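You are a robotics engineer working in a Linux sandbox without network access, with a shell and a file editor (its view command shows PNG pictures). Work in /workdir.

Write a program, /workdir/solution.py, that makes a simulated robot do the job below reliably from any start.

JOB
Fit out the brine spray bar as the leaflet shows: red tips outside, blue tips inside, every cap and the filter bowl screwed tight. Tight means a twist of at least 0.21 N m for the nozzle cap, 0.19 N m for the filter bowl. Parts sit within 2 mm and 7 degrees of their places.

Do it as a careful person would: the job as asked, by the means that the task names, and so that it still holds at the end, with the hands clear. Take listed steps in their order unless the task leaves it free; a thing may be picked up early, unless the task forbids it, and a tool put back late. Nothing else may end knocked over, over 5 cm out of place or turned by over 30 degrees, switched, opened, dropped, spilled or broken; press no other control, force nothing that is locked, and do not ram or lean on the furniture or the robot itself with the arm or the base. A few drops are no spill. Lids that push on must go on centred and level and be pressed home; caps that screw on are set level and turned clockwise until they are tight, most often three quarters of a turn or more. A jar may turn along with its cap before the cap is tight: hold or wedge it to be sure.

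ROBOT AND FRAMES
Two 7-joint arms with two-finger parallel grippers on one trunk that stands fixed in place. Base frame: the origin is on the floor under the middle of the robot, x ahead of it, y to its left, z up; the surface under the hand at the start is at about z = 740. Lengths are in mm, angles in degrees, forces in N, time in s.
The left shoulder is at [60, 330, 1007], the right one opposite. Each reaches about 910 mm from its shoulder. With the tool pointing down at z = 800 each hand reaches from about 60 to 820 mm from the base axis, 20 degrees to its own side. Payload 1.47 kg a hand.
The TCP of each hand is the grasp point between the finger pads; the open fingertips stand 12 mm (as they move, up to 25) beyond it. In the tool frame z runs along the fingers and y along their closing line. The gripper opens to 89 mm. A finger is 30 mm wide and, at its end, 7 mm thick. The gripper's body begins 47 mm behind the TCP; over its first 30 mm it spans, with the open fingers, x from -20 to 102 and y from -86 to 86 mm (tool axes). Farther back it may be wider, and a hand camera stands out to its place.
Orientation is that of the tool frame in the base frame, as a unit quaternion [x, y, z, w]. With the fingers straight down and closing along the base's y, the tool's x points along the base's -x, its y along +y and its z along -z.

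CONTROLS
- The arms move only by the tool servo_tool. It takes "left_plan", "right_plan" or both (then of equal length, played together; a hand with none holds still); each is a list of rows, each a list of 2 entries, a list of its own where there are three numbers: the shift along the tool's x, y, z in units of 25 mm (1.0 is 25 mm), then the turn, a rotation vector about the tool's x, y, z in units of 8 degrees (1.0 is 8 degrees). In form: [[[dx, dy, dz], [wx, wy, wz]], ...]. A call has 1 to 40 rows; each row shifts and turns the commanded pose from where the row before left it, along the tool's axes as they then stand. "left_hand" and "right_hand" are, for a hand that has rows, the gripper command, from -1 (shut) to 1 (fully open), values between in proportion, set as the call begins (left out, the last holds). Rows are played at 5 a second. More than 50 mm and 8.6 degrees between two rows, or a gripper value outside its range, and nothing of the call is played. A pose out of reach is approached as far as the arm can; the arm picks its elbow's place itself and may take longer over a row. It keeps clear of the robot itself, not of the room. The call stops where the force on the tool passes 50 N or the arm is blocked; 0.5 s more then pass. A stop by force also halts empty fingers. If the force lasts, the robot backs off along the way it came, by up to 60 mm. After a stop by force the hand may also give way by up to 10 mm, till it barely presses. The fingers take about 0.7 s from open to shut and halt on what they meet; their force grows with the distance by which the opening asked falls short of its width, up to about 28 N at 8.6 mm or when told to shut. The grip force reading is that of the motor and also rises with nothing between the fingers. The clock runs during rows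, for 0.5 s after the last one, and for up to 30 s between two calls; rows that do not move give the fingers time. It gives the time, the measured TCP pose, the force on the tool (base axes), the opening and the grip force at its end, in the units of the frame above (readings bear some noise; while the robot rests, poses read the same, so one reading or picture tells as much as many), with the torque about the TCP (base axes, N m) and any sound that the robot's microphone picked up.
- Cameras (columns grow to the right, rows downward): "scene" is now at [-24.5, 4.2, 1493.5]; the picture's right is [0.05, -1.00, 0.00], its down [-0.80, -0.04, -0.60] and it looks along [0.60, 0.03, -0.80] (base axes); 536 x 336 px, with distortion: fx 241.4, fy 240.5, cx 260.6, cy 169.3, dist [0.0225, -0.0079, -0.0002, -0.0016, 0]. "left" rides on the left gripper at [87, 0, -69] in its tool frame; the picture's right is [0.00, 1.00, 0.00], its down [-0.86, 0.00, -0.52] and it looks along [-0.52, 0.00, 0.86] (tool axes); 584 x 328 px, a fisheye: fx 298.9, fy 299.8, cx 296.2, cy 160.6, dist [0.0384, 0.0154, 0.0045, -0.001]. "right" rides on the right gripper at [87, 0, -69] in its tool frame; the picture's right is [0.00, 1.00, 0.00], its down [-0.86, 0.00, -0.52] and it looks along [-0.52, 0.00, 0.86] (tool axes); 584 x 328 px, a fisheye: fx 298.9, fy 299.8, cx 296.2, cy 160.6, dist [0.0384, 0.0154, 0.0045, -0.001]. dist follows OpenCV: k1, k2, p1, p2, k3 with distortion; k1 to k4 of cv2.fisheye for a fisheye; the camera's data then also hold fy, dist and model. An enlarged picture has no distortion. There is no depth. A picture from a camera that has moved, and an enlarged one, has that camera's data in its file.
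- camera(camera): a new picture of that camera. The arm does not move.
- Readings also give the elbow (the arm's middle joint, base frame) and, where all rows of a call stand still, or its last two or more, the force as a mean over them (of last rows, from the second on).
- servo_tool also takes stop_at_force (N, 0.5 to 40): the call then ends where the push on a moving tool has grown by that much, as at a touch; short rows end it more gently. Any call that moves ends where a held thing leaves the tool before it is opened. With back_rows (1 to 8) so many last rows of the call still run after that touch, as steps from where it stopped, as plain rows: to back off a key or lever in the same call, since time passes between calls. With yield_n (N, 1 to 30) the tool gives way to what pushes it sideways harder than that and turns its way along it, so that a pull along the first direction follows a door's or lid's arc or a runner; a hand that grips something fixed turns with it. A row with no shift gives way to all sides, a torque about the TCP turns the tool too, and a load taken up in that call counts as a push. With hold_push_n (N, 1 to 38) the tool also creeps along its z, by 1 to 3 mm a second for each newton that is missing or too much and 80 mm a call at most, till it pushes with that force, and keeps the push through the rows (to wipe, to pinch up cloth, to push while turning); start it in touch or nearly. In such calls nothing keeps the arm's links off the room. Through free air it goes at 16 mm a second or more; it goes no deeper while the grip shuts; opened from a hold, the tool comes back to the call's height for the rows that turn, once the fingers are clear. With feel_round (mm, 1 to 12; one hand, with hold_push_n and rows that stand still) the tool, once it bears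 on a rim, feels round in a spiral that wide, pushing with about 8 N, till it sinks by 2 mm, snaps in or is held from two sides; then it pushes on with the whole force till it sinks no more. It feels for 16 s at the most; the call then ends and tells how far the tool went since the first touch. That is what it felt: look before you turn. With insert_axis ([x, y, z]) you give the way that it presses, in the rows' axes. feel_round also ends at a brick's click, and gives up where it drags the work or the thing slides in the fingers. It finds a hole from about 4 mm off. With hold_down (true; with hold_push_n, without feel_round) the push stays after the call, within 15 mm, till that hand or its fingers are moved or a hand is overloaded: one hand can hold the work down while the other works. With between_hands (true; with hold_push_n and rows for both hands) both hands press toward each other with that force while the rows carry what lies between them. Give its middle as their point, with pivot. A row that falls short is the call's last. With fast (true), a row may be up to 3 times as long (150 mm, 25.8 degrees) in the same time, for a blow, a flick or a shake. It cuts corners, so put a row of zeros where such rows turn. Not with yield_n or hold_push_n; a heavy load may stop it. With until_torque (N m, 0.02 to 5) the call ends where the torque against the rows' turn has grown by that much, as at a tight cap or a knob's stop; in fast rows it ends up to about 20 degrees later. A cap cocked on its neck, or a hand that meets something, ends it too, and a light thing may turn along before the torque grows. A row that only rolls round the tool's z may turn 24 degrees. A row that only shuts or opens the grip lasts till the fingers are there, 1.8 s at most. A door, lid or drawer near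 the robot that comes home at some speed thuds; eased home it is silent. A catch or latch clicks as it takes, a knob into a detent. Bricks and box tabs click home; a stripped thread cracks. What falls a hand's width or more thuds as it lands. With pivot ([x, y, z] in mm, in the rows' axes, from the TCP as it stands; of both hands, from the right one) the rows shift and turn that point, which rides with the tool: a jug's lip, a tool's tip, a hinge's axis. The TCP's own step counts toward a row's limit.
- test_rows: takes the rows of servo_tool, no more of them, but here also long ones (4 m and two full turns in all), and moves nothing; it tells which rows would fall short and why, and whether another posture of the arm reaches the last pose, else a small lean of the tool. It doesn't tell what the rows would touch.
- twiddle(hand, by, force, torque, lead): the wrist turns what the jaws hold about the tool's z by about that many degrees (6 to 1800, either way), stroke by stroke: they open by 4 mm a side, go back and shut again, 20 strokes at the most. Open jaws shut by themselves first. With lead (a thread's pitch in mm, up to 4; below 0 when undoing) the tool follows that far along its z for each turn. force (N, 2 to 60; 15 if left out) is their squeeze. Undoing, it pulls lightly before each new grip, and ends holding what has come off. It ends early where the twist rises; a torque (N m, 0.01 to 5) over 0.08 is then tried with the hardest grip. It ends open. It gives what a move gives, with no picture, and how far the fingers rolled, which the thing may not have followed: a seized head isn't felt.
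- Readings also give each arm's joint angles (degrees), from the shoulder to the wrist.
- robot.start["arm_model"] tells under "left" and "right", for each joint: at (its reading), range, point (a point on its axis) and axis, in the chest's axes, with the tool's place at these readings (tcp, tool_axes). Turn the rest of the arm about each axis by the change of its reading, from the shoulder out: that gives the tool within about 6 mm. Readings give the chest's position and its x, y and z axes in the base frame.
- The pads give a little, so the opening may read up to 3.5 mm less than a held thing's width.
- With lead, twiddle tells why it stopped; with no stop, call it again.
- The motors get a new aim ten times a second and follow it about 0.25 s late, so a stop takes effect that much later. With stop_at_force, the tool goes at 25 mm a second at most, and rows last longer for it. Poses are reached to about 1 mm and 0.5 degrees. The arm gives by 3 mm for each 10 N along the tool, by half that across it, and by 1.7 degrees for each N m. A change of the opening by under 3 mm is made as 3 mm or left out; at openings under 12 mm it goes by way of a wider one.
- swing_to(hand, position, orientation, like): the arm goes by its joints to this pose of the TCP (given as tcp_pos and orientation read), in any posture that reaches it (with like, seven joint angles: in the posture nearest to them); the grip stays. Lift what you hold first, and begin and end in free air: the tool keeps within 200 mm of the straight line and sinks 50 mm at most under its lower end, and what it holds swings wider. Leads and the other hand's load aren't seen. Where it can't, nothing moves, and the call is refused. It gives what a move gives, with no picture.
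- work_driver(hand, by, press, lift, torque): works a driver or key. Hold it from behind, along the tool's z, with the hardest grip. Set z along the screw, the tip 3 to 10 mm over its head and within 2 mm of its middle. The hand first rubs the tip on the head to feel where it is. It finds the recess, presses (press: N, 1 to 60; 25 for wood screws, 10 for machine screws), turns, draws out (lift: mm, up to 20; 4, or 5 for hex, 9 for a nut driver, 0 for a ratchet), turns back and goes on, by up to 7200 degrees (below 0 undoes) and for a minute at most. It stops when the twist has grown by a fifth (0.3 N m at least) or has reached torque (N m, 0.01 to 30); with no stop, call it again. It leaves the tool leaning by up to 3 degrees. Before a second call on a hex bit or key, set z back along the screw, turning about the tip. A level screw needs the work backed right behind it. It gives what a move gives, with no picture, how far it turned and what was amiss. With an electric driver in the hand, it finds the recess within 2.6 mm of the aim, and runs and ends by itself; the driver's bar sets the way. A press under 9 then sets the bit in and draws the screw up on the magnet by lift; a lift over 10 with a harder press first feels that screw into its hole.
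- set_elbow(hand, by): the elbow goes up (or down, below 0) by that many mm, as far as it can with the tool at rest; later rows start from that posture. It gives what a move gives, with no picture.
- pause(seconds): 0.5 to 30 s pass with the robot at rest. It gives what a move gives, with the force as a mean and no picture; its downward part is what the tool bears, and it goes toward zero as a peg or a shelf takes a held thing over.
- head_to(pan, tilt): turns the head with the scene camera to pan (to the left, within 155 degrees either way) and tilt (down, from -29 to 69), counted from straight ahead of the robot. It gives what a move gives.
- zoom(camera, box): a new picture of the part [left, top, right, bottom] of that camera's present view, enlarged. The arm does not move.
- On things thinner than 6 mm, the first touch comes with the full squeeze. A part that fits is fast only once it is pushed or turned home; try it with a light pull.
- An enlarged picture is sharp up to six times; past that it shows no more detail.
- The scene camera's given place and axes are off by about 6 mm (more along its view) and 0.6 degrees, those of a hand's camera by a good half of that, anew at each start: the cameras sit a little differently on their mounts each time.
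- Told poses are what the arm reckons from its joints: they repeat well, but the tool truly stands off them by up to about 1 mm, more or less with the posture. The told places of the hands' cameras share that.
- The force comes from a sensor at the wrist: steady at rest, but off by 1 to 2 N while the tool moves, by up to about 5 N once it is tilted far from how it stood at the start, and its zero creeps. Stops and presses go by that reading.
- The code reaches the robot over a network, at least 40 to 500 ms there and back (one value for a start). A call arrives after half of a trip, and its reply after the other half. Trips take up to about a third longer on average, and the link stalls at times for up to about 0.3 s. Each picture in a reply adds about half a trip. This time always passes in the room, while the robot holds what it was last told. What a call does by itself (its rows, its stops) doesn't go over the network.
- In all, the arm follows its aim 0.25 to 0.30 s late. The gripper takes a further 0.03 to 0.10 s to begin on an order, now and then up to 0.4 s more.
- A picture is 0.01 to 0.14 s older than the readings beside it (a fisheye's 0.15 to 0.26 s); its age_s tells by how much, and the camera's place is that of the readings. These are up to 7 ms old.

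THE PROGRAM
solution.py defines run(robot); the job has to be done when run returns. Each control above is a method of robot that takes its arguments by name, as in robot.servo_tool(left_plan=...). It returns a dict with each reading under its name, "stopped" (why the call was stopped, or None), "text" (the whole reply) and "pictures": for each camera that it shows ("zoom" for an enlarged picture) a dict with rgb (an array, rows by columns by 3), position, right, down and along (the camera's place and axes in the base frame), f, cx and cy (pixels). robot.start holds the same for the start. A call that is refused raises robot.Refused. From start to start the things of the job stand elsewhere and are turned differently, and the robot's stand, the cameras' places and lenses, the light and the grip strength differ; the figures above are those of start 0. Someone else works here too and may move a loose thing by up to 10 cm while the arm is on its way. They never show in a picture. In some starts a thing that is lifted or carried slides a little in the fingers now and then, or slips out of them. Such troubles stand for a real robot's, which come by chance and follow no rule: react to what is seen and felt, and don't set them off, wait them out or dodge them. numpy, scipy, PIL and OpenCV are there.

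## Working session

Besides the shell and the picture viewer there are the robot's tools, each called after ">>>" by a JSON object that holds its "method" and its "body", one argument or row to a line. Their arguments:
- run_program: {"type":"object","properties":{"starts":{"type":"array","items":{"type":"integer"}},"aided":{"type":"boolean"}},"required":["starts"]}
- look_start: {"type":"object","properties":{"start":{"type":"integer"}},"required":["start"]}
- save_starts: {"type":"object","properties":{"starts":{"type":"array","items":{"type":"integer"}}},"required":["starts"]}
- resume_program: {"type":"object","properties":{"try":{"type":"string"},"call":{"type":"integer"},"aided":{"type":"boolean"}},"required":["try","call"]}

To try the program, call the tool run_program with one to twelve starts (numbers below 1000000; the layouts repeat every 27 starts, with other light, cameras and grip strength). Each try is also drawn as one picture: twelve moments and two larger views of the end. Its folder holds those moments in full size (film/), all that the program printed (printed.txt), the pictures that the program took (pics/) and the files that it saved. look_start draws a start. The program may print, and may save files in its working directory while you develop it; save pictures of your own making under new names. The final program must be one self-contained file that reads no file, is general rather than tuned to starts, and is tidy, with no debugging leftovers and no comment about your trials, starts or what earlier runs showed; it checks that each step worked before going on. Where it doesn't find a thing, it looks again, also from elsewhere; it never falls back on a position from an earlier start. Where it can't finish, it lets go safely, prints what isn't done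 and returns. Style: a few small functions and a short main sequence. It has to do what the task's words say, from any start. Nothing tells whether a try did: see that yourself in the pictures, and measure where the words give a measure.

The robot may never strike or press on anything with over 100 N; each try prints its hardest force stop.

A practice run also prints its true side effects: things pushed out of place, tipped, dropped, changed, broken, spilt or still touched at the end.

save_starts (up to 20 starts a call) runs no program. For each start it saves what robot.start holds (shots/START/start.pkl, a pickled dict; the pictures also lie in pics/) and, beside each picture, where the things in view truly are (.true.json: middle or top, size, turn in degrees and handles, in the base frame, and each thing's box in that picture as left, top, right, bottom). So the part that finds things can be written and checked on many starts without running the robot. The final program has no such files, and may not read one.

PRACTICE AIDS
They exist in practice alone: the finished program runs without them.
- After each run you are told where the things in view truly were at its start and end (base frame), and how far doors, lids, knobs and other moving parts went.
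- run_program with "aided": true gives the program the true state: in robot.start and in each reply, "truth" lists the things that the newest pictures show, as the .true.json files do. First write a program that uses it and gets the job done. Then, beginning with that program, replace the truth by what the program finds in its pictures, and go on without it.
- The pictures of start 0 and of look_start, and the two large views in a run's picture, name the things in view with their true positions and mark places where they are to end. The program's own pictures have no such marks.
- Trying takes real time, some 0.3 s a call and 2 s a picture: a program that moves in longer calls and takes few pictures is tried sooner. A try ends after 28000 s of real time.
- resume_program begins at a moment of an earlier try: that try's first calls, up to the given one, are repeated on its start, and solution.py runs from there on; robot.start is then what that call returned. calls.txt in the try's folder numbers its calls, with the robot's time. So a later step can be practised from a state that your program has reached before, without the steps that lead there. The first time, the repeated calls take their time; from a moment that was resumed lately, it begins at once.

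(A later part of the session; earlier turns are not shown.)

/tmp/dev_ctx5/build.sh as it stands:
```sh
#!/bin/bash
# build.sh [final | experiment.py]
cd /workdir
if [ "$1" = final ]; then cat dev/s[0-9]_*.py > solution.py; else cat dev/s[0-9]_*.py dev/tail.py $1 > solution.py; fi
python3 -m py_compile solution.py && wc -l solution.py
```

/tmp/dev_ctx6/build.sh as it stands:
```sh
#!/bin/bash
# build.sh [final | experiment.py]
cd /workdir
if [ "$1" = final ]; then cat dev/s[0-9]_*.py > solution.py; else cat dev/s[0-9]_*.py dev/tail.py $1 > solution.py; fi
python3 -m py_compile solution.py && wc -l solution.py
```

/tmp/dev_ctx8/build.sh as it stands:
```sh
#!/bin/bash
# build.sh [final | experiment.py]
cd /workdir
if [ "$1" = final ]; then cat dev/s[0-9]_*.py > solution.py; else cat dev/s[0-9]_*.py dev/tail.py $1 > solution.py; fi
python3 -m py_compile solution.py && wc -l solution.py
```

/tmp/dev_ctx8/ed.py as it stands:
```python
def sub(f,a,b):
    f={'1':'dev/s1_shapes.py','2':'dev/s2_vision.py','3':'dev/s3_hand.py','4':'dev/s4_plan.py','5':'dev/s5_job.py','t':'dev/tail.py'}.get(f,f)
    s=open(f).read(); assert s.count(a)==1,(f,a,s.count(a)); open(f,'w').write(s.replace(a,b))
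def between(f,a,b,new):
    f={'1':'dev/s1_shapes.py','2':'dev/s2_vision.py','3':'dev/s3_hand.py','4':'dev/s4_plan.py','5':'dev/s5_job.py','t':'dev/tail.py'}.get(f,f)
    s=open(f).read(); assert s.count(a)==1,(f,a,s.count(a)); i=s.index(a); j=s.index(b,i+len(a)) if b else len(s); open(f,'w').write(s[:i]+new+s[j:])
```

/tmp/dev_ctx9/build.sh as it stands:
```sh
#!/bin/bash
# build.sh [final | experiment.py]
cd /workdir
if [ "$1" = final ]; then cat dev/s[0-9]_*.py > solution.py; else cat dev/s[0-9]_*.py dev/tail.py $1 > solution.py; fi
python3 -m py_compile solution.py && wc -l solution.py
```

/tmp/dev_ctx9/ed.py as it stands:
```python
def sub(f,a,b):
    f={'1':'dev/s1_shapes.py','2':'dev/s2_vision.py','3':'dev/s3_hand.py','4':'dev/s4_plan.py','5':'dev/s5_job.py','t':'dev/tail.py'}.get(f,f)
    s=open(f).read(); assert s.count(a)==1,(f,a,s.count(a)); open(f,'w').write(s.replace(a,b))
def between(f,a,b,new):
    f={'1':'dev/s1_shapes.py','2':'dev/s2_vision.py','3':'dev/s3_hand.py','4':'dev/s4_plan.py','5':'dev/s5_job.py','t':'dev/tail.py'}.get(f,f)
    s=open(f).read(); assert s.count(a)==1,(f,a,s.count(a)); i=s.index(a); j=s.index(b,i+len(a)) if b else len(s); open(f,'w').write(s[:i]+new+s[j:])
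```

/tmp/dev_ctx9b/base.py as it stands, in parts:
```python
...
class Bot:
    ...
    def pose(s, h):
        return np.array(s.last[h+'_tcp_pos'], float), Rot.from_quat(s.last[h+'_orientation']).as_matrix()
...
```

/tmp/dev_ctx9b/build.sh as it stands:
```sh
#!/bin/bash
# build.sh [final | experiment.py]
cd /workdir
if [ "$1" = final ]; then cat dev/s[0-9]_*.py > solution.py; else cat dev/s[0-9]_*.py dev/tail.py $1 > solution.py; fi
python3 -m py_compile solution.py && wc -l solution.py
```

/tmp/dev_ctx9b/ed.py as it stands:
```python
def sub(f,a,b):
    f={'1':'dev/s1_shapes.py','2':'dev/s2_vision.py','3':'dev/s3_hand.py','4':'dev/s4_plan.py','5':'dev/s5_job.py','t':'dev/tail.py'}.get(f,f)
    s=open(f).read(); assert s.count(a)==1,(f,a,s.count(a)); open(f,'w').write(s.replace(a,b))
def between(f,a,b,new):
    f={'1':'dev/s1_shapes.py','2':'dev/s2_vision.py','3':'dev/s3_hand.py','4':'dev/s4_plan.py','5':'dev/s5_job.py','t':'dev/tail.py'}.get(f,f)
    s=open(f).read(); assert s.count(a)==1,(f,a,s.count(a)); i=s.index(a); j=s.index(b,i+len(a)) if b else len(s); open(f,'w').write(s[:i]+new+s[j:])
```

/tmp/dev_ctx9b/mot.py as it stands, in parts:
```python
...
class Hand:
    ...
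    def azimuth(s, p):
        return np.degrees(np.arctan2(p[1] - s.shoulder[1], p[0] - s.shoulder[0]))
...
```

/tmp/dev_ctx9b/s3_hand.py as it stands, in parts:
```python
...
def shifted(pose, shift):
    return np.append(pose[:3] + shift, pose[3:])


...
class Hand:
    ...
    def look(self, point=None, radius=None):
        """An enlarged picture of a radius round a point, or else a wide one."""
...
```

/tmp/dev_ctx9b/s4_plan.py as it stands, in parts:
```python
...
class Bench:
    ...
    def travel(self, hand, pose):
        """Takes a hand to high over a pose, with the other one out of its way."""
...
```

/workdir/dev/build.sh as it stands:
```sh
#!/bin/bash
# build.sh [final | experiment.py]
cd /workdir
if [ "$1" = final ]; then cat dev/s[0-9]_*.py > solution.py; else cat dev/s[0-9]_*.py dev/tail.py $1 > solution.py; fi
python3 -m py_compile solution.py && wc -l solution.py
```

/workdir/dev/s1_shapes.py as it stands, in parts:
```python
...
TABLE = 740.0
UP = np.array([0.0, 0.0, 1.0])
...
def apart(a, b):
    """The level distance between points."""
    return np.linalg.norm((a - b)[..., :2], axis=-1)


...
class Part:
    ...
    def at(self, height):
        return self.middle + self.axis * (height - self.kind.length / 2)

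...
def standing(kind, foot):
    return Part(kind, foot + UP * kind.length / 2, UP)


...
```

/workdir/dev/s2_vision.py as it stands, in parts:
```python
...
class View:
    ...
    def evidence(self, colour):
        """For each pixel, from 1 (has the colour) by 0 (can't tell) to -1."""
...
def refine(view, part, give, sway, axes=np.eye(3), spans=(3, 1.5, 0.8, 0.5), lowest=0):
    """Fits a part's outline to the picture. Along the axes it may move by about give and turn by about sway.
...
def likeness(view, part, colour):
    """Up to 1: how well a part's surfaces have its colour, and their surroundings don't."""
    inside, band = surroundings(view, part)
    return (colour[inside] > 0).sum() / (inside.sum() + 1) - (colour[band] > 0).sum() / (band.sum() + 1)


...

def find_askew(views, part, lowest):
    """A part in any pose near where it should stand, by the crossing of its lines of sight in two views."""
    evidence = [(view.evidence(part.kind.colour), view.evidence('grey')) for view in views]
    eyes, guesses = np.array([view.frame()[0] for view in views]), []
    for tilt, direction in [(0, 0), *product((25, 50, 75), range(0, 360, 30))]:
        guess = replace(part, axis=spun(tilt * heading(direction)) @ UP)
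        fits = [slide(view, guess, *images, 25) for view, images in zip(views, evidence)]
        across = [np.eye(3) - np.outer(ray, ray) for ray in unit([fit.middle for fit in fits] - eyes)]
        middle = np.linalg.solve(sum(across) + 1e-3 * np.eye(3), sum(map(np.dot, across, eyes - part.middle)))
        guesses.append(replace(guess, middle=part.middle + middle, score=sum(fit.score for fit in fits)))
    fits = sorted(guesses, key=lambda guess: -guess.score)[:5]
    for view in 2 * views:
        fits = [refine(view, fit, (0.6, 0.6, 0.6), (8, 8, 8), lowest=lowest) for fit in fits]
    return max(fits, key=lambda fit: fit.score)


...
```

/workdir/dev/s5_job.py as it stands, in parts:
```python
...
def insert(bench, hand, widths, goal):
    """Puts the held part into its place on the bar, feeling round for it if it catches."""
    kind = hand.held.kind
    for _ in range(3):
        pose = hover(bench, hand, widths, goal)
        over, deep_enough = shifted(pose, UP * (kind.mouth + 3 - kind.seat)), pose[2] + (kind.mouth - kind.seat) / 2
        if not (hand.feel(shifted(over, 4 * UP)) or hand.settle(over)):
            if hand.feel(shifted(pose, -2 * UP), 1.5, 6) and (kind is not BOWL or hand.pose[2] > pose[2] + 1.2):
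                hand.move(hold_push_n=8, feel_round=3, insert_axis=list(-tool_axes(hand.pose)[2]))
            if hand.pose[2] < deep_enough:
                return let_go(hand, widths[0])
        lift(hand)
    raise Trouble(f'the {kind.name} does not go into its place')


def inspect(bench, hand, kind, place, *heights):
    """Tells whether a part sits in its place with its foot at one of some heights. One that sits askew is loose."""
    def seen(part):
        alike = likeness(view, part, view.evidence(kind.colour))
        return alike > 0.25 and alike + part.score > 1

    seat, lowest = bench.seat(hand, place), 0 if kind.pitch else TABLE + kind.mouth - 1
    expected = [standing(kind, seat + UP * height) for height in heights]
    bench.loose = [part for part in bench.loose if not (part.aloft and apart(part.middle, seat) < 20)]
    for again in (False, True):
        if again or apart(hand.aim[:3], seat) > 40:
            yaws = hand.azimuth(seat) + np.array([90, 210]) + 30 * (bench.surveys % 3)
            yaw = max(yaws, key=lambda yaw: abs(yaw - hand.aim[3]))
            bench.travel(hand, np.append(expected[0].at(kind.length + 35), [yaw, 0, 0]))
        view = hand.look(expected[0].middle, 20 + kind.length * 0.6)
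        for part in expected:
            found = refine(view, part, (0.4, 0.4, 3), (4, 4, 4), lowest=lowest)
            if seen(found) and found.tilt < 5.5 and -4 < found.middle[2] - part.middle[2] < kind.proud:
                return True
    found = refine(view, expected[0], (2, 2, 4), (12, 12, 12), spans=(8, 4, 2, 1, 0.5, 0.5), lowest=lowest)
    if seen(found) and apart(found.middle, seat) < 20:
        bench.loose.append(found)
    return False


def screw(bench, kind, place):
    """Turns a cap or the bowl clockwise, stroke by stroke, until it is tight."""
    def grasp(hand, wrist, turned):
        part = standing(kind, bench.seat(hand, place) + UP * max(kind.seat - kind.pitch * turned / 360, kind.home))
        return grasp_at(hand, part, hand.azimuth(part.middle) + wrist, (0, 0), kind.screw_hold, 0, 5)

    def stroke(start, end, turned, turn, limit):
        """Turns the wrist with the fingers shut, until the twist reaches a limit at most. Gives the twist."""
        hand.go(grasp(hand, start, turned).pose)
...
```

```bash
cd /workdir && python3 - <<'EOF'
import sys; sys.path.insert(0,'dev')
from ed import *
sub('2','def find_askew(views, part, lowest):','def find_askew(views, part):')
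sub('2','fits = [refine(view, fit, (0.6, 0.6, 0.6), (8, 8, 8), lowest=lowest) for fit in fits]','fits = [refine(view, fit, (0.8, 0.8, 0.8), (8, 8, 8)) for fit in fits]')
between('5','def inspect(','def screw(','''def inspect(bench, hand, kind, place, *heights):
    """Tells whether a part sits in its place with its foot at one of some heights. One that sits askew is loose."""
    def seen(part):
        alike = likeness(views[-1], part, views[-1].evidence(kind.colour))
        return alike > 0.25 and alike + part.score > 1 and apart(part.middle, seat) < 20

    seat, lowest = bench.seat(hand, place), 0 if kind.pitch else TABLE + kind.mouth - 1
    expected, views = [standing(kind, seat + UP * height) for height in heights], []
    bench.loose = [part for part in bench.loose if not (part.aloft and apart(part.middle, seat) < 20)]
    while len(views) < 2:
        if views or apart(hand.aim[:3], seat) > 40:
            yaws = hand.azimuth(seat) + np.array([90, 210]) + 30 * (bench.surveys % 3)
            yaw = max(yaws, key=lambda yaw: abs(yaw - hand.aim[3]))
            bench.travel(hand, np.append(expected[0].at(kind.length + 35), [yaw, 0, 0]))
        views.append(hand.look(expected[0].middle, 20 + kind.length * 0.6))
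        for part in expected:
            found = refine(views[-1], part, (0.4, 0.4, 3), (4, 4, 4), lowest=lowest)
            if seen(found) and found.tilt < 5.5 and -4 < found.middle[2] - part.middle[2] < kind.proud:
                return True
    found = refine(views[-1], expected[0], (2, 2, 4), (12, 12, 12), spans=(8, 4, 2, 1, 0.5, 0.5), lowest=lowest)
    if seen(found) or seen(found := find_askew(views, expected[0])):
        bench.loose.append(found)
    return False


''')
sub('5','''        over, deep_enough = shifted(pose, UP * (kind.mouth + 3 - kind.seat)), pose[2] + (kind.mouth - kind.seat) / 2
''','''        depth = kind.mouth - kind.seat
        over, deep_enough = shifted(pose, UP * (depth + 3)), pose[2] + min(depth / 2, 4.5)
''')
EOF
grep -h -B3 -A1 "ROUND" runs/03[678]*/log.txt | grep -A1 -B3 ROUND | grep "feel .*True\|ROUND" | sed -E 's/.*feel \[ *[-0-9.]+ +[-0-9.]+ +([0-9.]+).*True at \[ *[-0-9.]+ +[-0-9.]+ +([0-9.]+).*/target \1 touch \2/; s/.*touch: (\[[^]]*\]).*\[[-0-9.]+, [-0-9.]+, ([0-9.]+)\] *$/   went \1 end \2/' | paste - - | awk '{print $0, " above seat:", $NF-$2-2}' | head -60; cat dev/s4_plan.py
```

```text
target 837.6 touch 839.7	   went [-0.8, -0.1, -0.6] end 839.2  above seat: -0.4
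target 834.7 touch 836.2	   went [-0.1, -0.2, -0.3] end 835.9  above seat: -0.8
target 839.8 touch 851.9	   went [-1.4, -0.9, 0.1] end 842.5  above seat: 0.7
target 824.8 touch 828.	   went [0.2, 0.1, -1.2] end 827.0  above seat: 0.2
target 837.1 touch 838.7	   went [-0.4, -0.2, -0.7] end 838.2  above seat: -0.9
target 836.6 touch 838.2	   went [0.3, -0.2, -1.9] end 836.4  above seat: -2.2
target 845.2 touch 846.6	   went [-1.6, -1.3, 0.1] end 847.0  above seat: -0.2
target 838.6 touch 840.7	   went [-0.4, 0.4, -0.4] end 840.2  above seat: -0.4
target 836.5 touch 838.7	   went [-0.3, -0.1, -0.3] end 838.4  above seat: -0.1
target 836.6 touch 838.4	   went [0.3, 0.7, -1.5] end 837.0  above seat: -1.6
target 836.6 touch 838.7	   went [-0.4, -0.1, -1.3] end 837.3  above seat: -1.3
target 836.7 touch 838.8	   went [-0.2, 0.2, -0.4] end 838.4  above seat: -0.3
target 837.2 touch 838.7	   went [-0.2, -0.5, -1.2] end 837.5  above seat: -1.7
target 836.8 touch 838.7	   went [-0.4, -0.3, -0.9] end 837.9  above seat: -0.9
target 840.8 touch 852.5	   went [-1.0, 0.4, -10.3] end 842.5  above seat: -0.3
target 837. touch 838.9	   went [-0.2, 0.2, -0.3] end 838.6  above seat: -0.4
target 837.2 touch 838.	   went [0.0, 0.2, -2.3] end 835.9  above seat: -3.3
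target 846.8 touch 849.3	   went [-2.4, -1.8, 0.6] end 849.2  above seat: 0.4
target 836.5 touch 843.6	   went [-0.2, 0.1, -0.5] end 837.4  above seat: -1.1
target 846.1 touch 847.7	   went [0.4, 1.0, -1.4] end 846.6  above seat: -1.5
target 836.1 touch 838.4	   went [-0.1, -0.5, -0.6] end 837.6  above seat: -0.5
target 836.5 touch 838.5	   went [-0.4, 0.2, -1.1] end 837.3  above seat: -1.2
target 838.8 touch 840.5	   went [0.0, 0.2, -2.1] end 838.5  above seat: -2.3
target 840.8 touch 853.2	   went [-0.6, 1.3, -10.3] end 842.8  above seat: 0
target 844.9 touch 855.2	   went [-3.4, 1.3, 0.0] end 843.3  above seat: -3.6
target 843.1 touch 858.4	   went [0.4, -0.2, -5.3] end 853.3  above seat: 8.2
target 848.8 touch 860.7	   went [-3.0, 2.2, -0.1] end 847.9  above seat: -2.9
target 843.5 touch 855.2	   went [-0.3, -0.5, -12.5] end 842.4  above seat: -3.1
target 846.5 touch 849.2	   went [-2.6, 0.7, -1.6] end 847.9  above seat: -0.6
target 834.6 touch 835.9	   went [-0.3, 0.0, -0.8] end 834.9  above seat: -1.7
target 837.2 touch 838.9	   went [-1.0, 0.4, -0.2] end 838.9  above seat: -0.3
target 836.4 touch 838.4	   went [-0.4, -0.3, -0.8] end 837.6  above seat: -0.8
target 852. touch 859.2	   went [-2.8, -2.3, -16.2] end 843.0  above seat: -11
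target 851.6 touch 858.6	   went [-0.3, 3.4, -8.5] end 850.1  above seat: -3.5
target 845.3 touch 858.4	   went [0.6, 0.0, -4.2] end 854.0  above seat: 6.7
target 851.9 touch 863.1	   went [-2.4, 2.7, -8.4] end 854.7  above seat: 0.8
target 851.2 touch 859.	   went [-0.2, -2.8, -16.1] end 843.1  above seat: -10.1
target 851.9 touch 862.9	   went [-0.8, 1.5, -6.2] end 856.9  above seat: 3
target 852.1 touch 872.8	   went [-1.4, 2.3, -10.4] end 862.1  above seat: 8
target 851.8 touch 861.7	   went [-0.1, 0.1, -5.3] end 856.3  above seat: 2.5
target 846. touch 859.5	   went [-0.3, -0.4, -6.2] end 853.2  above seat: 5.2
target 845.6 touch 858.8	   went [-0.7, -0.5, -5.4] end 853.3  above seat: 5.7
target 838.5 touch 845.3	   went [-0.4, -0.2, -0.2] end 838.9  above seat: -1.6
target 845.6 touch 847.3	   went [-0.3, 1.6, 0.0] end 847.4  above seat: -0.2
target 836.8 touch 838.7	   went [-0.2, 0.2, -1.2] end 837.4  above seat: -1.4
target 836.5 touch 839.8	   went [-0.4, 0.2, -0.9] end 837.1  above seat: -1.4
target 841.2 touch 852.9	   went [-0.5, -0.4, -10.0] end 842.8  above seat: -0.4
target 837.3 touch 839.4	   went [0.1, 0.7, -1.0] end 838.3  above seat: -1
target 836.9 touch 839.1	   went [-0.4, -0.2, -0.2] end 838.9  above seat: 0
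target 837. touch 839.3	   went [0.4, -0.3, -1.2] end 838.3  above seat: -0.7
target 841.2 touch 853.1	   went [-1.1, 0.3, -10.0] end 843.3  above seat: 0.1

# ---------------------------------------------------------------- what is where

def columns_of(things):
    return np.array([column for thing in things for column in thing.columns()]).reshape(-1, 7)


def gaps(columns, points):
    """The distance of each point from each column."""
    x, y, yaw, length, width, radius, top = columns.T
    dx, dy, (cos, sin, _) = points[:, :1] - x, points[:, 1:2] - y, heading(yaw).T
    level = np.hypot(np.maximum(abs(dx * cos + dy * sin) - length, 0), np.maximum(abs(dy * cos - dx * sin) - width, 0))
    return np.hypot(np.maximum(level - radius, 0), np.maximum(points[:, 2:] - top, 0))


def clearance(columns, points, enough=12.0):
    """The least distance of points from columns, as far as it is below enough."""
    middle = raised(points.mean(0), TABLE)
    nearby = columns[gaps(columns, middle[None])[0] < apart(points, middle).max() + enough]
    points = points[points[:, 2] < nearby[:, 6].max(initial=0) + enough]
    return gaps(nearby, points).min(initial=enough)


class Bench:
    """The hands, and what is known of the things on the table."""

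    def __init__(self, robot):
        self.robot, self.ahead = robot, robot.start['head pan, tilt'][0]
        self.hands = [Hand(robot, 'left'), Hand(robot, 'right')]
        self.bar = self.block = self.leaflet = None
        self.loose, self.views, self.misses, self.surveys = [], [], [], 0
        self.done, self.tries = set(), Counter()

    @property
    def fitted(self):
        return [standing(kind, self.bar.world([place, 0, kind.home]))
                for verb, kind, place in self.done if verb == 'fit']

    def fixtures(self):
        return [thing for thing in (self.bar, self.block, self.leaflet) if thing]

    def columns(self, without=None):
        return columns_of(thing for thing in self.fixtures() + self.fitted + self.loose if thing is not without)

    def solids(self):
        held = [hand.carried(hand.pose) for hand in self.hands if hand.held]
        return ([box for thing in self.fixtures() for box in thing.world(corners(thing.boxes))]
                + [part.hull() for part in self.fitted + held])

    def seat(self, hand, place):
        """The point on the table under a place on the bar, as this hand reckons it."""
        nearest = min(hand.seats, key=lambda x: abs(x - place), default=None)
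        if nearest is None:
            return self.bar.world([place, 0, 0])
        return hand.seats[nearest] + heading(self.bar.yaw) * (place - nearest)

    def fitter(self, place):
        """The hand that works best at a place on the bar."""
        seat = self.bar.world([place, 0, 0])
        return min(self.hands, key=lambda hand: (hand.strain_over(seat) + 2 * hand.parked + 9 * (not hand.seats),
                                                 apart(seat, hand.shoulder)))

    def bad_luck(self, pose):
        """A cost for coming near a pose in which the fingers have missed a part."""
        return 15 * sum(np.linalg.norm(pose - miss) < 25 for miss in self.misses)

    def notice(self, view):
        """Brings the list of loose parts up to date with a view."""
        solids = self.solids()
        blind, table = view.cover([*solids, *view.hidden]), view.evidence('table')
        self.loose = [part for part in self.loose if not (
            shown(view, part, blind) > 0.6 and table[(paint(view, part) > 0) & ~blind].mean() > 0.3)]
        for part in detect(view, solids):
            same = [old for old in self.loose if gaps(columns_of([old]), raised(part.middle, TABLE)[None]).min() < 4]
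            near = any(apart(part.middle, hand.shoulder) < 850 for hand in self.hands)
            if near and shown(view, part, blind) > (0.8 if same else 0.3):
                self.loose = [old for old in self.loose if old not in same] + [part]

    def way(self, hand, start, end):
        """Up, across and down: the lowest way between two poses that is clear of things and within reach."""
        points, columns = hand_points(round(hand.width)), self.columns()
        points = np.vstack([points, hand.held.hull()]) if hand.held else points

        def above(pose, height):
            now = pose[2] + (points @ tool_axes(pose)[2]).min() - TABLE
            return shifted(pose, UP * max(height - now, (115 - now) * (now > 46), 0))

        def across(height, detour):
            # The wrist may flip over if the hand goes far with a steep lean.
            far = np.linalg.norm((end - start)[[0, 1, 3]]) > 30
            level = [above(np.append(pose[:5], 10) if far and pose[5] > 40 else pose, height) for pose in (start, end)]
            inward = [shifted(pose, -detour * heading(self.leaflet.yaw + 90)) for pose in level if detour]
            return [above(start, height), level[0], *inward, level[1], above(end, height)]

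        def faults(poses, margin=0):
            route, wider = hand.route(poses, 20, 10), columns + [0, 0, 0, 0, 0, margin, 0]
            room = min(clearance(wider, points @ tool_axes(pose).T + pose[:3], 10) for pose in route)
            stretch, roll = np.transpose([hand.stretch(pose) for pose in route])
            return 100 / (room + 0.01) - 10 + max(stretch.max() - REACH - 8, 130 - stretch.min(), roll.max() - 161, 0)

        if hand.held and self.leaflet and faults(across(40, 0), 15) < 0:
            return across(40, 0)
        ways = [across(*choice) for choice in product((115, 150), (0, 80, 160)) if self.leaflet] + [across(285, 0)]
        return next((way for way in ways if faults(way) < 0), None) or min(ways, key=faults)

    def make_way(self, hand):
        for other in self.hands:
            if other is not hand and not other.parked:
                self.park(other)

    def travel(self, hand, pose):
        """Takes a hand to high over a pose, with the other one out of its way."""
        self.make_way(hand)
        first, *others = self.way(hand, hand.aim, pose)
        if first[2] > hand.aim[2] + 1:
            hand.go(first)
        hand.go(*others)
        hand.raise_elbow()

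    def park(self, hand):
        """Takes a hand to its rest, high up at its own side."""
        yaw = hand.azimuth(hand.rest) + np.clip(hand.aim[3] - hand.azimuth(hand.aim), 60, 300)
        first, *others = self.way(hand, hand.aim, np.append(hand.rest, [yaw, 0, 0]))
        hand.move(first)
        hand.go(*others)
        if max(abs(hand.joints[2]), abs(hand.joints[4])) > 35:
            hand.unfold()
        hand.parked = True

    def free_spots(self):
        """Points on the table with room all round, the roomiest first."""
        spots = self.bar.world([(x, y, 0) for x in range(-200, 521, 20) for y in range(-240, 101, 20)])
        around = spots[:, None] + 55 * heading(np.arange(0, 360, 45))
        table = np.max([sample(view.evidence('table'), view.project(around)) for view in self.views], 0)
        columns = self.columns()
        room = (gaps(columns, spots) - 0.3 * (columns[:, 6] - TABLE).clip(0, 100)).min(1) * (table.min(1) > 0)
        return [(spots[i], room[i]) for i in np.argsort(-room) if room[i] > 22]


# ---------------------------------------------------------------- choosing a grasp

@dataclass
class Grasp:
    """How a hand takes a part. It is blind where something hides the part from the hand's camera."""
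    hand: Hand
    part: Part
    pose: np.ndarray
    widths: tuple   # open and shut
    held: Part      # the part in the tool's axes
    blind: bool = False


@dataclass(eq=False)
class Goal:
    """Where a hand takes a part: to a place on the bar, or else to a spot on the table, at a tilt."""
    spot: np.ndarray
    place: int = None
    tilt: float = 0.0


def cheapest_first(options, judge, limit=np.inf):
    """Options are pairs of a cost and a choice; judge gives a further cost and a result. Yields by the sum."""
    heap, options = [], sorted((option for option in options if option[0] < limit), key=lambda option: option[0])
    for number, (cost, choice) in enumerate(options + [(np.inf, None)]):
        while heap and heap[0][0] <= cost:
            total, _, result = heapq.heappop(heap)
            yield total, result
        if cost < np.inf:
            further, result = judge(choice)
            if cost + further < limit:
                heapq.heappush(heap, (cost + further, number, result))


def crowding(columns, pose, widths):
    """Zero for a hand with room, growing as it nears things, and infinite where it would touch them or the table."""
    points = np.vstack([hand_points(width) for width in widths]) @ tool_axes(pose).T + pose[:3]
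    if points[:, 2].min() < TABLE + 0.9:
        return np.inf
    room = clearance(columns, points)
    return 14 / room - 14 / 12 if room > 0.4 else np.inf


def grasp_at(hand, part, yaw, slant, hold, offset, gap):
    """The grasp with a height of the part at an offset from the pads' middle, and a gap on either side."""
    kind, pose = part.kind, np.array([0, 0, 0, yaw, *slant], float)
    axes = tool_axes(pose)
    x, skew, z = abs(part.axis @ axes)
    extent = skew * kind.length + np.hypot(x, z) * 2 * kind.radius
    widths = round(min(extent + 2 * gap, OPEN)), round(kind.thinnest if skew > 0.3 else kind.width(hold[0]))
    pose[:3] = part.at(hold[0]) - axes @ [offset, 0, fingertip(widths[1]) - hold[1]]
    return Grasp(hand, part, pose, widths, part.moved(axes.T, -pose[:3] @ axes))


def grasp_options(hand, part, along):
    """Ways to take a part, as a cost, a yaw, and the other arguments of grasp_at. A slant is a roll and a lean."""
    kind, yaws = part.kind, hand.yaws(part.middle, along)
    if part.tilt < 30:
        ways = product([0], yaws, product([0], (0, 12, -12, 22, -22, 30, -30)), enumerate(kind.holds))
    elif part.tilt > 150:
        slants = product([0], (0, 20, -20, 30, -30, 40, -36, 50))
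        ways = product([0], yaws[::2], slants, enumerate([(1, max(6, kind.length / 5))]))
    else:
        yaws = yaws[0] + np.sort((bearing(part.axis) + np.arange(0, 360, 22.5) - yaws[0]) % 360)
        square, round_middle = abs(heading(yaws + 90) @ part.axis) < 0.1, (kind.length / 2, kind.lying[0] / 2 + 1)
        slants = product((0, 18, -18, 30, -30), (0, 20, -20, 52, 56, 60, 64, -30, -35, -40))
        ways = chain(product([0], yaws[square], slants, enumerate(kind.side_holds)),
                     product([15], yaws[~square], product([0], (0, 15, -15)), enumerate([round_middle])))
    offsets = 0, 6, -6, 9, -9, 12, -12, 13.5, -13.5
    for (cost, yaw, slant, (rank, hold)), offset, gap in product(ways, offsets, (6, 2.5)):
        cost += abs(slant[0]) / 4 + abs(slant[1]) / 12 * (part.tilt < 30) + abs(offset / 7) ** 3 + 2 * rank
        cost += 1.5 * (gap < 6) + abs(yaw - hand.aim[3]) / 300 + 0.5 * hand.parked
        yield cost, (hand, yaw, (slant, hold, offset, gap))


def goal_options(bench, hand, part, place):
    """Where a hand may take a part, each with its cost: its place, or a spot from which it is easier to fit."""
    seat, fitter = bench.seat(hand, place or 0), bench.fitter(place or 0)
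    if place is not None and (hand.seats or hand is fitter):
        yield -2 * bench.tries['fit', part.kind, place], Goal(seat, place)
    spots = [(hand.strain_over(spot) + fitter.strain_over(spot) + 150 / room + apart(spot, seat) / 400, tuple(spot))
             for spot, room in bench.free_spots()]
    for rank, (_, spot) in enumerate(sorted(spots)[:9:4]):
        for tilt in {0, part.kind.rights, 90 * (part.tilt > 30)}:
            yield 8 + tilt / 4.5 + rank, Goal(np.array(spot), None, tilt)


def righting(held):
    """The lean of the hand at which a held part is upright."""
    return np.degrees(np.arctan2(held.axis[0], -held.axis[2]))


def slant_for(held, goal):
    """The roll and lean of the hand that give a held part a goal's tilt; None if there are none."""
    if goal.tilt == 90:
        slopes = {lean: abs(held.moved(spun([0, lean + 180, 0]), 0).tilt - 90) for lean in range(-40, 61, 4)}
        return min(((0, lean) for lean in slopes if slopes[lean] < held.kind.topples), key=np.linalg.norm, default=None)
    roll = np.degrees(np.arcsin(held.axis[1].clip(-1, 1)))
    lean = righting(held) - np.clip(righting(held), -goal.tilt, goal.tilt)
    return (roll, lean) if abs(roll) < 12 and abs(lean) < (66 if goal.place is None else 38) else None


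def setting(hand, held, widths, goal, columns):
    """The cost of the best pose that has a held part at a goal, and that pose."""
    def judge(pose):
        cost = crowding(columns, pose, widths)
        if lying and cost < np.inf:   # It has to lie so that it can be taken from its top end.
            there = held.moved(tool_axes(pose), pose[:3])
            after = np.array([*there.middle[:2] + 25 * there.axis[:2], TABLE + 32, bearing(there.axis), 0, 62])
            cost += hand.strain(after) + hand.strain(shifted(after, 110 * UP)) + crowding(columns, after, (50,))
        return cost, pose

    slant = slant_for(held, goal)
    if slant is None:
        return np.inf, None
    axes = tool_axes(np.array([0, 0, 0, 0, *slant]))
    part, fingers = held.moved(axes, 0), (hand_points(widths[1]) @ axes[2]).min() - 1.5
    foot, lying = part.hull()[:, 2].min(), goal.tilt == 90
    on_table = raised(part.middle, np.clip(fingers, foot - 8 * lying, foot))
    base = on_table if goal.place is None else part.at(-part.kind.seat)
    poses = [np.array([*goal.spot - spun(yaw * UP) @ base, yaw, *slant]) for yaw in hand.yaws(goal.spot, 0)[::2]]
    options = [(hand.strain(shifted(pose, 35 * UP)) + abs(pose[3] - hand.aim[3]) / 300, pose) for pose in poses]
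    return next(cheapest_first(options, judge), (np.inf, None))


def choose_grasp(bench, part, place):
    """The best grasp and goal for getting a part to its place, or onto a free spot; None if there is none."""
    columns, settings, refusals = bench.columns(without=part), {}, Counter()

    @lru_cache(maxsize=None)
    def taking(hand, yaw, style):
        grasp = grasp_at(hand, part, yaw, *style)
        cost = hand.strain(shifted(grasp.pose, 110 * UP))
        if cost < np.inf:
            sight = np.linspace(part.middle + UP * 5, grasp.pose[:3] + tool_axes(grasp.pose) @ hand.eye, 20)[2:]
            grasp.blind = clearance(columns, sight) < 2
            cost += crowding(columns, grasp.pose, grasp.widths) + 7 * grasp.blind + bench.bad_luck(grasp.pose)
        return cost, grasp

    def judge(choice):
        (hand, yaw, style), goal = choice
        key = style, goal, 30 < part.tilt < 150 and round(yaw - bearing(part.axis)) % 360
        if refusals[goal] > 5 or settings.get(key, (0,))[0] == np.inf or taking(hand, yaw, style)[0] == np.inf:
            return np.inf, None
        cost, grasp = taking(hand, yaw, style)
        if key not in settings:
            settings[key] = setting(hand, grasp.held, grasp.widths, goal, columns)
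        return cost + settings[key][0], (grasp, goal, settings[key][1])

    options = [(cost + further, (way, goal)) for hand in bench.hands if hand.mount.any()
               for (cost, way), (further, goal)
               in product(grasp_options(hand, part, bench.bar.yaw), goal_options(bench, hand, part, place))]
    for _, (grasp, goal, end) in cheapest_first(options, judge, 65):
        hand = grasp.hand
        if refusals[goal] <= 5:
            bench.make_way(hand)
            there, onward = bench.way(hand, hand.aim, grasp.pose), bench.way(hand, grasp.pose, end)
            if hand.can_follow([*there, grasp.pose, *onward, end]):
                return grasp, goal
            refusals[goal] += 1


def choose_drag(bench, part):
    """A pinch on a side of a part that stands out, and a spot to which it can be drawn; None if there is none."""
    columns, kind, middle = bench.columns(without=part), part.kind, bench.bar.world([170, -100, 0])
    surface = np.vstack([part.ring(kind.width(height) / 2, height, 16) for height in np.linspace(0, kind.length, 15)])

    def hindrance(shift):
        room = gaps(columns, part.middle + np.outer((0.25, 0.5, 0.75, 1), shift)).min(1)
        return (25 / (room + 1)).sum() + apart(part.middle + shift, middle) / 100

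    @lru_cache(maxsize=None)
    def pinch(hand, yaw, side, depth):
        x, y, _ = (surface @ spun(yaw * UP)).T
        edge = (side * x).max() - depth * kind.radius
        between = y[side * x > edge - 2]
        point = spun(yaw * UP) @ [side * (edge + 15), (between.max() + between.min()) / 2, TABLE + 27]
        pose, widths = np.append(point, [yaw, 0, 0]), (round(np.ptp(between)) + 5, 12)
        cost = hand.strain(shifted(pose, 110 * UP)) + bench.bad_luck(pose) + crowding(columns, pose, widths)
        return cost + (8 + 12 / depth) * abs(heading(yaw + 90) @ part.axis), Grasp(hand, part, pose, widths, None)

    def judge(choice):
        (cost, grasp), shift = pinch(*choice[:4]), choice[4]
        for share in (0.15, 0.4, 0.7, 1):
            cost += crowding(columns, shifted(grasp.pose, share * shift), grasp.widths) / 3 if cost < np.inf else 0
        return cost, (grasp, Goal(part.middle + shift))

    ways = sorted((hindrance(45 * heading(angle)), angle) for angle in range(0, 360, 20))[:7]
    options = [(cost - ways[0][0] + 5 / depth + 100 / length, (hand, yaw, side, depth, length * heading(angle)))
               for hand in bench.hands if hand.mount.any() for (cost, angle), length, yaw, side, depth
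               in product(ways, (45, 20), hand.yaws(part.middle, bench.bar.yaw), (1, -1), (0.45, 0.7, 1.1, 1.8))]
    for _, (grasp, goal) in cheapest_first(options, judge, 100):
        return grasp, goal
```

```bash
cd /workdir && dev/build.sh
```

```text
1618 solution.py
```

>>> {"method": "run_program", "body": {
  "starts": [33,34,54,55,56,57,58,59]
}}

```text
start 33: the program ran to its end; ended at 1538 s after 777 calls; force stops 0; side effects: none; picture: runs/039_start33/film.png
truly, at the start (base frame, mm): tip strainer middle [750.0, 178.0, 754.0], turned 27.0 degrees; red spray tip middle [708.0, -311.0, 749.0], turned 138.0 degrees; tip strainer middle [655.0, 5.0, 754.0], turned -58.0 degrees; blue spray tip middle [596.0, -30.0, 749.0], turned -42.0 degrees; tip strainer middle [640.0, 413.0, 754.0], turned 45.0 degrees; tip strainer middle [652.0, -139.0, 754.0], turned 153.0 degrees; red spray tip middle [579.0, -316.0, 749.0], turned -167.0 degrees; filter screen middle [624.0, -189.0, 770.0], turned -106.0 degrees; nozzle cap middle [671.0, 188.0, 748.0], turned 19.0 degrees; nozzle cap middle [498.0, -38.0, 748.0], turned 153.0 degrees; nozzle cap middle [586.0, -86.0, 748.0], turned -83.0 degrees; nozzle cap middle [539.0, -152.0, 748.0], turned 66.0 degrees; filter bowl middle [505.0, 180.0, 765.0], turned 12.0 degrees; strainer block middle [590.0, 120.0, 749.0], turned -90.0 degrees
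truly, at the end (base frame, mm): tip strainer middle [700.0, -55.0, 802.0], turned 57.0 degrees; red spray tip middle [700.0, 25.0, 825.0], turned 86.0 degrees; tip strainer middle [700.0, -215.0, 802.0], turned -60.0 degrees; blue spray tip middle [700.0, -55.0, 825.0], turned -57.0 degrees; tip strainer middle [700.0, 25.0, 802.0], turned 53.0 degrees; blue spray tip middle [699.0, -135.0, 825.0], turned 89.0 degrees; tip strainer middle [700.0, -135.0, 802.0], turned 149.0 degrees; red spray tip middle [699.0, -215.0, 825.0], turned -169.0 degrees; filter screen middle [700.0, 120.0, 822.0], turned -45.0 degrees; nozzle cap middle [700.0, 25.0, 814.0], turned -117.0 degrees; nozzle cap middle [700.0, -55.0, 814.0], turned -77.0 degrees; nozzle cap middle [700.0, -135.0, 814.0], turned 90.0 degrees; nozzle cap middle [700.0, -215.0, 814.0], turned -10.0 degrees; filter bowl middle [700.0, 120.0, 826.0], turned -38.0 degrees

start 34: the program ran to its end; ended at 1471 s after 754 calls; force stops 0; side effects: none; picture: runs/039_start34/film.png
truly, at the start (base frame, mm): tip strainer middle [644.0, -32.0, 754.0], turned -131.0 degrees; red spray tip middle [642.0, -411.0, 749.0], turned -146.0 degrees; tip strainer middle [375.0, -19.0, 754.0], turned 70.0 degrees; blue spray tip middle [605.0, -340.0, 749.0], turned -75.0 degrees; tip strainer middle [563.0, -68.0, 754.0], turned 140.0 degrees; blue spray tip middle [568.0, -361.0, 749.0], turned -20.0 degrees; tip strainer middle [444.0, -294.0, 754.0], turned 83.0 degrees; red spray tip middle [442.0, -429.0, 749.0], turned 104.0 degrees; filter screen middle [382.0, 238.0, 770.0], turned -82.0 degrees; nozzle cap middle [664.0, 286.0, 748.0], turned 43.0 degrees; nozzle cap middle [579.0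, 223.0, 748.0], turned -101.0 degrees; nozzle cap middle [468.0, -344.0, 748.0], turned -9.0 degrees; nozzle cap middle [525.0, -119.0, 748.0], turned 175.0 degrees; filter bowl middle [475.0, -200.0, 765.0], turned 99.0 degrees; strainer block middle [490.0, 70.0, 749.0], turned -90.0 degrees
truly, at the end (base frame, mm): red spray tip middle [600.0, -25.0, 825.0], turned -151.0 degrees; tip strainer middle [600.0, -266.0, 802.0], turned 57.0 degrees; blue spray tip middle [600.0, -105.0, 825.0], turned -71.0 degrees; tip strainer middle [600.0, -105.0, 802.0], turned 101.0 degrees; blue spray tip middle [600.0, -185.0, 825.0], turned -36.0 degrees; tip strainer middle [600.0, -185.0, 802.0], turned 81.0 degrees; red spray tip middle [600.0, -265.0, 825.0], turned 101.0 degrees; filter screen middle [600.0, 70.0, 822.0], turned -81.0 degrees; nozzle cap middle [600.0, -25.0, 814.0], turned -134.0 degrees; nozzle cap middle [600.0, -105.0, 814.0], turned 91.0 degrees; nozzle cap middle [600.0, -265.0, 814.0], turned -145.0 degrees; nozzle cap middle [600.0, -185.0, 814.0], turned -95.0 degrees; filter bowl middle [600.0, 70.0, 826.0], turned -76.0 degrees

start 54: the program ran to its end; ended at 1835 s after 801 calls; force stops 0; side effects: none; picture: runs/039_start54/film.png
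truly, at the start (base frame, mm): tip strainer middle [635.0, 181.0, 754.0], turned 34.0 degrees; red spray tip middle [379.0, 20.0, 749.0], turned 159.0 degrees; tip strainer middle [662.0, 4.0, 754.0], turned -173.0 degrees; blue spray tip middle [468.0, -294.0, 749.0], turned -24.0 degrees; tip strainer middle [580.0, -23.0, 754.0], turned -102.0 degrees; blue spray tip middle [420.0, 6.0, 749.0], turned -18.0 degrees; tip strainer middle [515.0, -2.0, 754.0], turned -176.0 degrees; red spray tip middle [373.0, -152.0, 749.0], turned 180.0 degrees; filter screen middle [680.0, -55.0, 770.0], turned 82.0 degrees; nozzle cap middle [412.0, 195.0, 748.0], turned -174.0 degrees; nozzle cap middle [582.0, 281.0, 748.0], turned -59.0 degrees; nozzle cap middle [646.0, -205.0, 748.0], turned 155.0 degrees; nozzle cap middle [396.0, -202.0, 748.0], turned 135.0 degrees; filter bowl middle [486.0, 343.0, 765.0], turned -37.0 degrees; strainer block middle [490.0, 120.0, 749.0], turned -90.0 degrees
truly, at the end (base frame, mm): tip strainer middle [600.0, -216.0, 802.0], turned 41.0 degrees; red spray tip middle [600.0, 25.0, 825.0], turned 147.0 degrees; tip strainer middle [601.0, 24.0, 802.0], turned -175.0 degrees; blue spray tip middle [600.0, -136.0, 825.0], turned -12.0 degrees; tip strainer middle [600.0, -136.0, 802.0], turned -143.0 degrees; blue spray tip middle [600.0, -55.0, 825.0], turned -27.0 degrees; tip strainer middle [600.0, -55.0, 802.0], turned 175.0 degrees; red spray tip middle [600.0, -215.0, 825.0], turned 163.0 degrees; filter screen middle [601.0, 120.0, 822.0], turned 111.0 degrees; nozzle cap middle [600.0, -55.0, 814.0], turned 26.0 degrees; nozzle cap middle [600.0, 25.0, 814.0], turned -46.0 degrees; nozzle cap middle [600.0, -215.0,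 814.0], turned -55.0 degrees; nozzle cap middle [600.0, -135.0, 814.0], turned -36.0 degrees; filter bowl middle [600.0, 120.0, 826.0], turned 114.0 degrees

start 55: the program ran to its end; ended at 3554 s after 1787 calls; force stops 0; side effects: sb nut1 on the floor; picture: runs/039_start55/film.png
truly, at the start (base frame, mm): tip strainer middle [540.0, 299.0, 754.0], turned 165.0 degrees; red spray tip middle [569.0, -284.0, 749.0], turned 118.0 degrees; tip strainer middle [421.0, 57.0, 754.0], turned 48.0 degrees; blue spray tip middle [646.0, -429.0, 749.0], turned 135.0 degrees; tip strainer middle [642.0, -107.0, 754.0], turned -122.0 degrees; blue spray tip middle [538.0, -17.0, 749.0], turned 111.0 degrees; tip strainer middle [747.0, 346.0, 754.0], turned -146.0 degrees; red spray tip middle [539.0, 58.0, 749.0], turned 109.0 degrees; filter screen middle [634.0, 15.0, 770.0], turned 131.0 degrees; nozzle cap middle [567.0, 212.0, 748.0], turned 7.0 degrees; nozzle cap middle [426.0, 221.0, 748.0], turned 66.0 degrees; nozzle cap middle [399.0, -59.0, 748.0], turned 27.0 degrees; nozzle cap middle [499.0, -97.0, 748.0], turned -101.0 degrees; filter bowl middle [623.0, 307.0, 765.0], turned -47.0 degrees; strainer block middle [490.0, 170.0, 749.0], turned -90.0 degrees
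truly, at the end (base frame, mm): 
138  strainer is not between the fingers.
475  cap slipped out of the fingers.
749  no cap was found.
816  no cap was found.
883  no cap was found.
951  no cap was found.
1019  no cap was found.
1086  no cap was found.
1154  no cap was found.
1221  no cap was found.
1289  no cap was found.
1356  no cap was found.
1423  no cap was found.
1490  no cap was found.
1557  no cap was found.
1625  no cap was found.
1693  no cap was found.
1760  no cap was found.
1787 Not done: fit cap, tighten cap, stand up filter bowl, fit fi

start 56: the program ran to its end; ended at 1686 s after 754 calls; force stops 0; side effects: none; picture: runs/039_start56/film.png
truly, at the start (base frame, mm): tip strainer middle [460.0, 189.0, 754.0], turned -37.0 degrees; red spray tip middle [598.0, -392.0, 749.0], turned 167.0 degrees; tip strainer middle [542.0, -122.0, 754.0], turned -123.0 degrees; blue spray tip middle [613.0, 161.0, 749.0], turned -151.0 degrees; tip strainer middle [440.0, -142.0, 754.0], turned -127.0 degrees; blue spray tip middle [638.0, -315.0, 749.0], turned 116.0 degrees; tip strainer middle [700.0, -151.0, 754.0], turned 112.0 degrees; red spray tip middle [485.0, -256.0, 749.0], turned -125.0 degrees; filter screen middle [606.0, -44.0, 770.0], turned 101.0 degrees; nozzle cap middle [761.0, 232.0, 748.0], turned -7.0 degrees; nozzle cap middle [505.0, 293.0, 748.0], turned 131.0 degrees; nozzle cap middle [650.0, -378.0, 748.0], turned -74.0 degrees; nozzle cap middle [594.0, -156.0, 748.0], turned 111.0 degrees; filter bowl middle [596.0, 354.0, 765.0], turned 49.0 degrees; strainer block middle [540.0, 120.0, 749.0], turned -90.0 degrees
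truly, at the end (base frame, mm): tip strainer middle [650.0, 25.0, 802.0], turned -35.0 degrees; red spray tip middle [650.0, -215.0, 824.0], turned 140.0 degrees; tip strainer middle [650.0, -135.0, 802.0], turned -115.0 degrees; blue spray tip middle [650.0, -135.0, 825.0], turned -180.0 degrees; tip strainer middle [650.0, -55.0, 802.0], turned -125.0 degrees; blue spray tip middle [650.0, -55.0, 825.0], turned 107.0 degrees; tip strainer middle [650.0, -215.0, 802.0], turned 109.0 degrees; red spray tip middle [650.0, 25.0, 824.0], turned -138.0 degrees; filter screen middle [650.0, 120.0, 822.0], turned 111.0 degrees; nozzle cap middle [650.0, -55.0, 814.0], turned -158.0 degrees; nozzle cap middle [650.0, 25.0, 814.0], turned -67.0 degrees; nozzle cap middle [650.0, -215.0, 814.0], turned 151.0 degrees; nozzle cap middle [650.0, -135.0, 814.0], turned 19.0 degrees; filter bowl middle [650.0, 120.0, 826.0], turned -166.0 degrees

start 57: the program ran to its end; ended at 1411 s after 754 calls; force stops 0; side effects: none; picture: runs/039_start57/film.png
truly, at the start (base frame, mm): tip strainer middle [585.0, 266.0, 754.0], turned 27.0 degrees; red spray tip middle [681.0, -266.0, 749.0], turned 89.0 degrees; tip strainer middle [673.0, 88.0, 754.0], turned -43.0 degrees; blue spray tip middle [683.0, -363.0, 749.0], turned -176.0 degrees; tip strainer middle [366.0, 73.0, 754.0], turned -142.0 degrees; blue spray tip middle [662.0, 49.0, 749.0], turned 174.0 degrees; tip strainer middle [531.0, -112.0, 754.0], turned -100.0 degrees; red spray tip middle [490.0, -392.0, 749.0], turned -159.0 degrees; filter screen middle [562.0, 92.0, 770.0], turned 93.0 degrees; nozzle cap middle [553.0, 145.0, 748.0], turned -69.0 degrees; nozzle cap middle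 [599.0, 220.0, 748.0], turned 11.0 degrees; nozzle cap middle [424.0, -269.0, 748.0], turned 77.0 degrees; nozzle cap middle [515.0, -277.0, 748.0], turned 13.0 degrees; filter bowl middle [464.0, -171.0, 765.0], turned 102.0 degrees; strainer block middle [490.0, 70.0, 749.0], turned -90.0 degrees
truly, at the end (base frame, mm): tip strainer middle [599.0, -25.0, 802.0], turned 33.0 degrees; red spray tip middle [600.0, -25.0, 825.0], turned 84.0 degrees; tip strainer middle [600.0, -105.0, 802.0], turned 162.0 degrees; blue spray tip middle [600.0, -186.0, 825.0], turned -160.0 degrees; tip strainer middle [600.0, -185.0, 802.0], turned -101.0 degrees; blue spray tip middle [600.0, -105.0, 825.0], turned 166.0 degrees; tip strainer middle [600.0, -266.0, 802.0], turned -91.0 degrees; red spray tip middle [600.0, -266.0, 825.0], turned -165.0 degrees; filter screen middle [600.0, 70.0, 822.0], turned 103.0 degrees; nozzle cap middle [600.0, -105.0, 814.0], turned 108.0 degrees; nozzle cap middle [600.0, -25.0, 814.0], turned 172.0 degrees; nozzle cap middle [600.0, -185.0, 814.0], turned -83.0 degrees; nozzle cap middle [600.0, -265.0, 814.0], turned 132.0 degrees; filter bowl middle [600.0, 70.0, 826.0], turned -86.0 degrees

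start 58: the program ran to its end; ended at 1615 s after 807 calls; force stops 0; side effects: none; picture: runs/039_start58/film.png
truly, at the start (base frame, mm): tip strainer middle [395.0, 24.0, 754.0], turned -49.0 degrees; red spray tip middle [275.0, -282.0, 749.0], turned -43.0 degrees; tip strainer middle [423.0, 139.0, 754.0], turned -39.0 degrees; blue spray tip middle [412.0, -85.0, 749.0], turned 150.0 degrees; tip strainer middle [352.0, 152.0, 754.0], turned 161.0 degrees; blue spray tip middle [419.0, -121.0, 749.0], turned -1.0 degrees; tip strainer middle [495.0, -302.0, 754.0], turned 142.0 degrees; red spray tip middle [242.0, -30.0, 749.0], turned 110.0 degrees; filter screen middle [420.0, 81.0, 770.0], turned 48.0 degrees; nozzle cap middle [308.0, -198.0, 748.0], turned -127.0 degrees; nozzle cap middle [548.0, 65.0, 748.0], turned -66.0 degrees; nozzle cap middle [232.0, -335.0, 748.0], turned 123.0 degrees; nozzle cap middle [325.0, -271.0, 748.0], turned 100.0 degrees; filter bowl middle [235.0, -105.0, 765.0], turned 108.0 degrees; strainer block middle [340.0, 20.0, 749.0], turned -90.0 degrees; leaflet middle [673.0, -256.0, 873.0], turned -100.0 degrees
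truly, at the end (base frame, mm): tip strainer middle [450.0, -235.0, 802.0], turned -37.0 degrees; red spray tip middle [450.0, -315.0, 825.0], turned -51.0 degrees; tip strainer middle [450.0, -156.0, 802.0], turned -52.0 degrees; blue spray tip middle [450.0, -155.0, 824.0], turned 113.0 degrees; tip strainer middle [449.0, -75.0, 802.0], turned 155.0 degrees; blue spray tip middle [450.0, -235.0, 825.0], turned -64.0 degrees; tip strainer middle [450.0, -315.0, 802.0], turned 135.0 degrees; red spray tip middle [450.0, -75.0, 825.0], turned 104.0 degrees; filter screen middle [450.0, 19.0, 822.0], turned 53.0 degrees; nozzle cap middle [450.0, -155.0, 814.0], turned 36.0 degrees; nozzle cap middle [450.0, -75.0, 814.0], turned 98.0 degrees; nozzle cap middle [450.0, -315.0, 814.0], turned -59.0 degrees; nozzle cap middle [450.0, -235.0, 814.0], turned 5.0 degrees; filter bowl middle [450.0, 20.0, 826.0], turned -38.0 degrees
585  cap is not between the fingers.

start 59: the program ran to its end; ended at 1626 s after 804 calls; force stops 0; side effects: none; picture: runs/039_start59/film.png
truly, at the start (base frame, mm): tip strainer middle [547.0, 318.0, 754.0], turned 90.0 degrees; red spray tip middle [458.0, 124.0, 749.0], turned -176.0 degrees; tip strainer middle [584.0, 385.0, 754.0], turned -132.0 degrees; blue spray tip middle [583.0, -36.0, 749.0], turned -7.0 degrees; tip strainer middle [588.0, 245.0, 754.0], turned -128.0 degrees; blue spray tip middle [519.0, -165.0, 749.0], turned -119.0 degrees; tip strainer middle [578.0, -153.0, 754.0], turned 142.0 degrees; red spray tip middle [467.0, -117.0, 749.0], turned -81.0 degrees; filter screen middle [431.0, -13.0, 770.0], turned -74.0 degrees; nozzle cap middle [485.0, 206.0, 748.0], turned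 -95.0 degrees; nozzle cap middle [475.0, 71.0, 748.0], turned 77.0 degrees; nozzle cap middle [702.0, -141.0, 748.0], turned -103.0 degrees; nozzle cap middle [586.0, -321.0, 748.0], turned 30.0 degrees; filter bowl middle [693.0, 168.0, 765.0], turned 127.0 degrees; strainer block middle [540.0, 120.0, 749.0], turned -90.0 degrees
truly, at the end (base frame, mm): tip strainer middle [650.0, -55.0, 802.0], turned 68.0 degrees; red spray tip middle [650.0, 25.0, 825.0], turned -170.0 degrees; tip strainer middle [650.0, 25.0, 802.0], turned -126.0 degrees; blue spray tip middle [650.0, -55.0, 825.0], turned -22.0 degrees; tip strainer middle [650.0, -135.0, 802.0], turned 126.0 degrees; blue spray tip middle [650.0, -135.0, 825.0], turned -117.0 degrees; tip strainer middle [650.0, -216.0, 802.0], turned 149.0 degrees; red spray tip middle [650.0, -215.0, 825.0], turned -88.0 degrees; filter screen middle [651.0, 120.0, 822.0], turned -74.0 degrees; nozzle cap middle [650.0, 25.0, 814.0], turned 86.0 degrees; nozzle cap middle [650.0, -55.0, 814.0], turned -90.0 degrees; nozzle cap middle [650.0, -135.0, 814.0], turned 18.0 degrees; nozzle cap middle [650.0, -215.0, 814.0], turned -90.0 degrees; filter bowl middle [650.0, 120.0, 826.0], turned -108.0 degrees
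246  red tip is not between the fingers.
```

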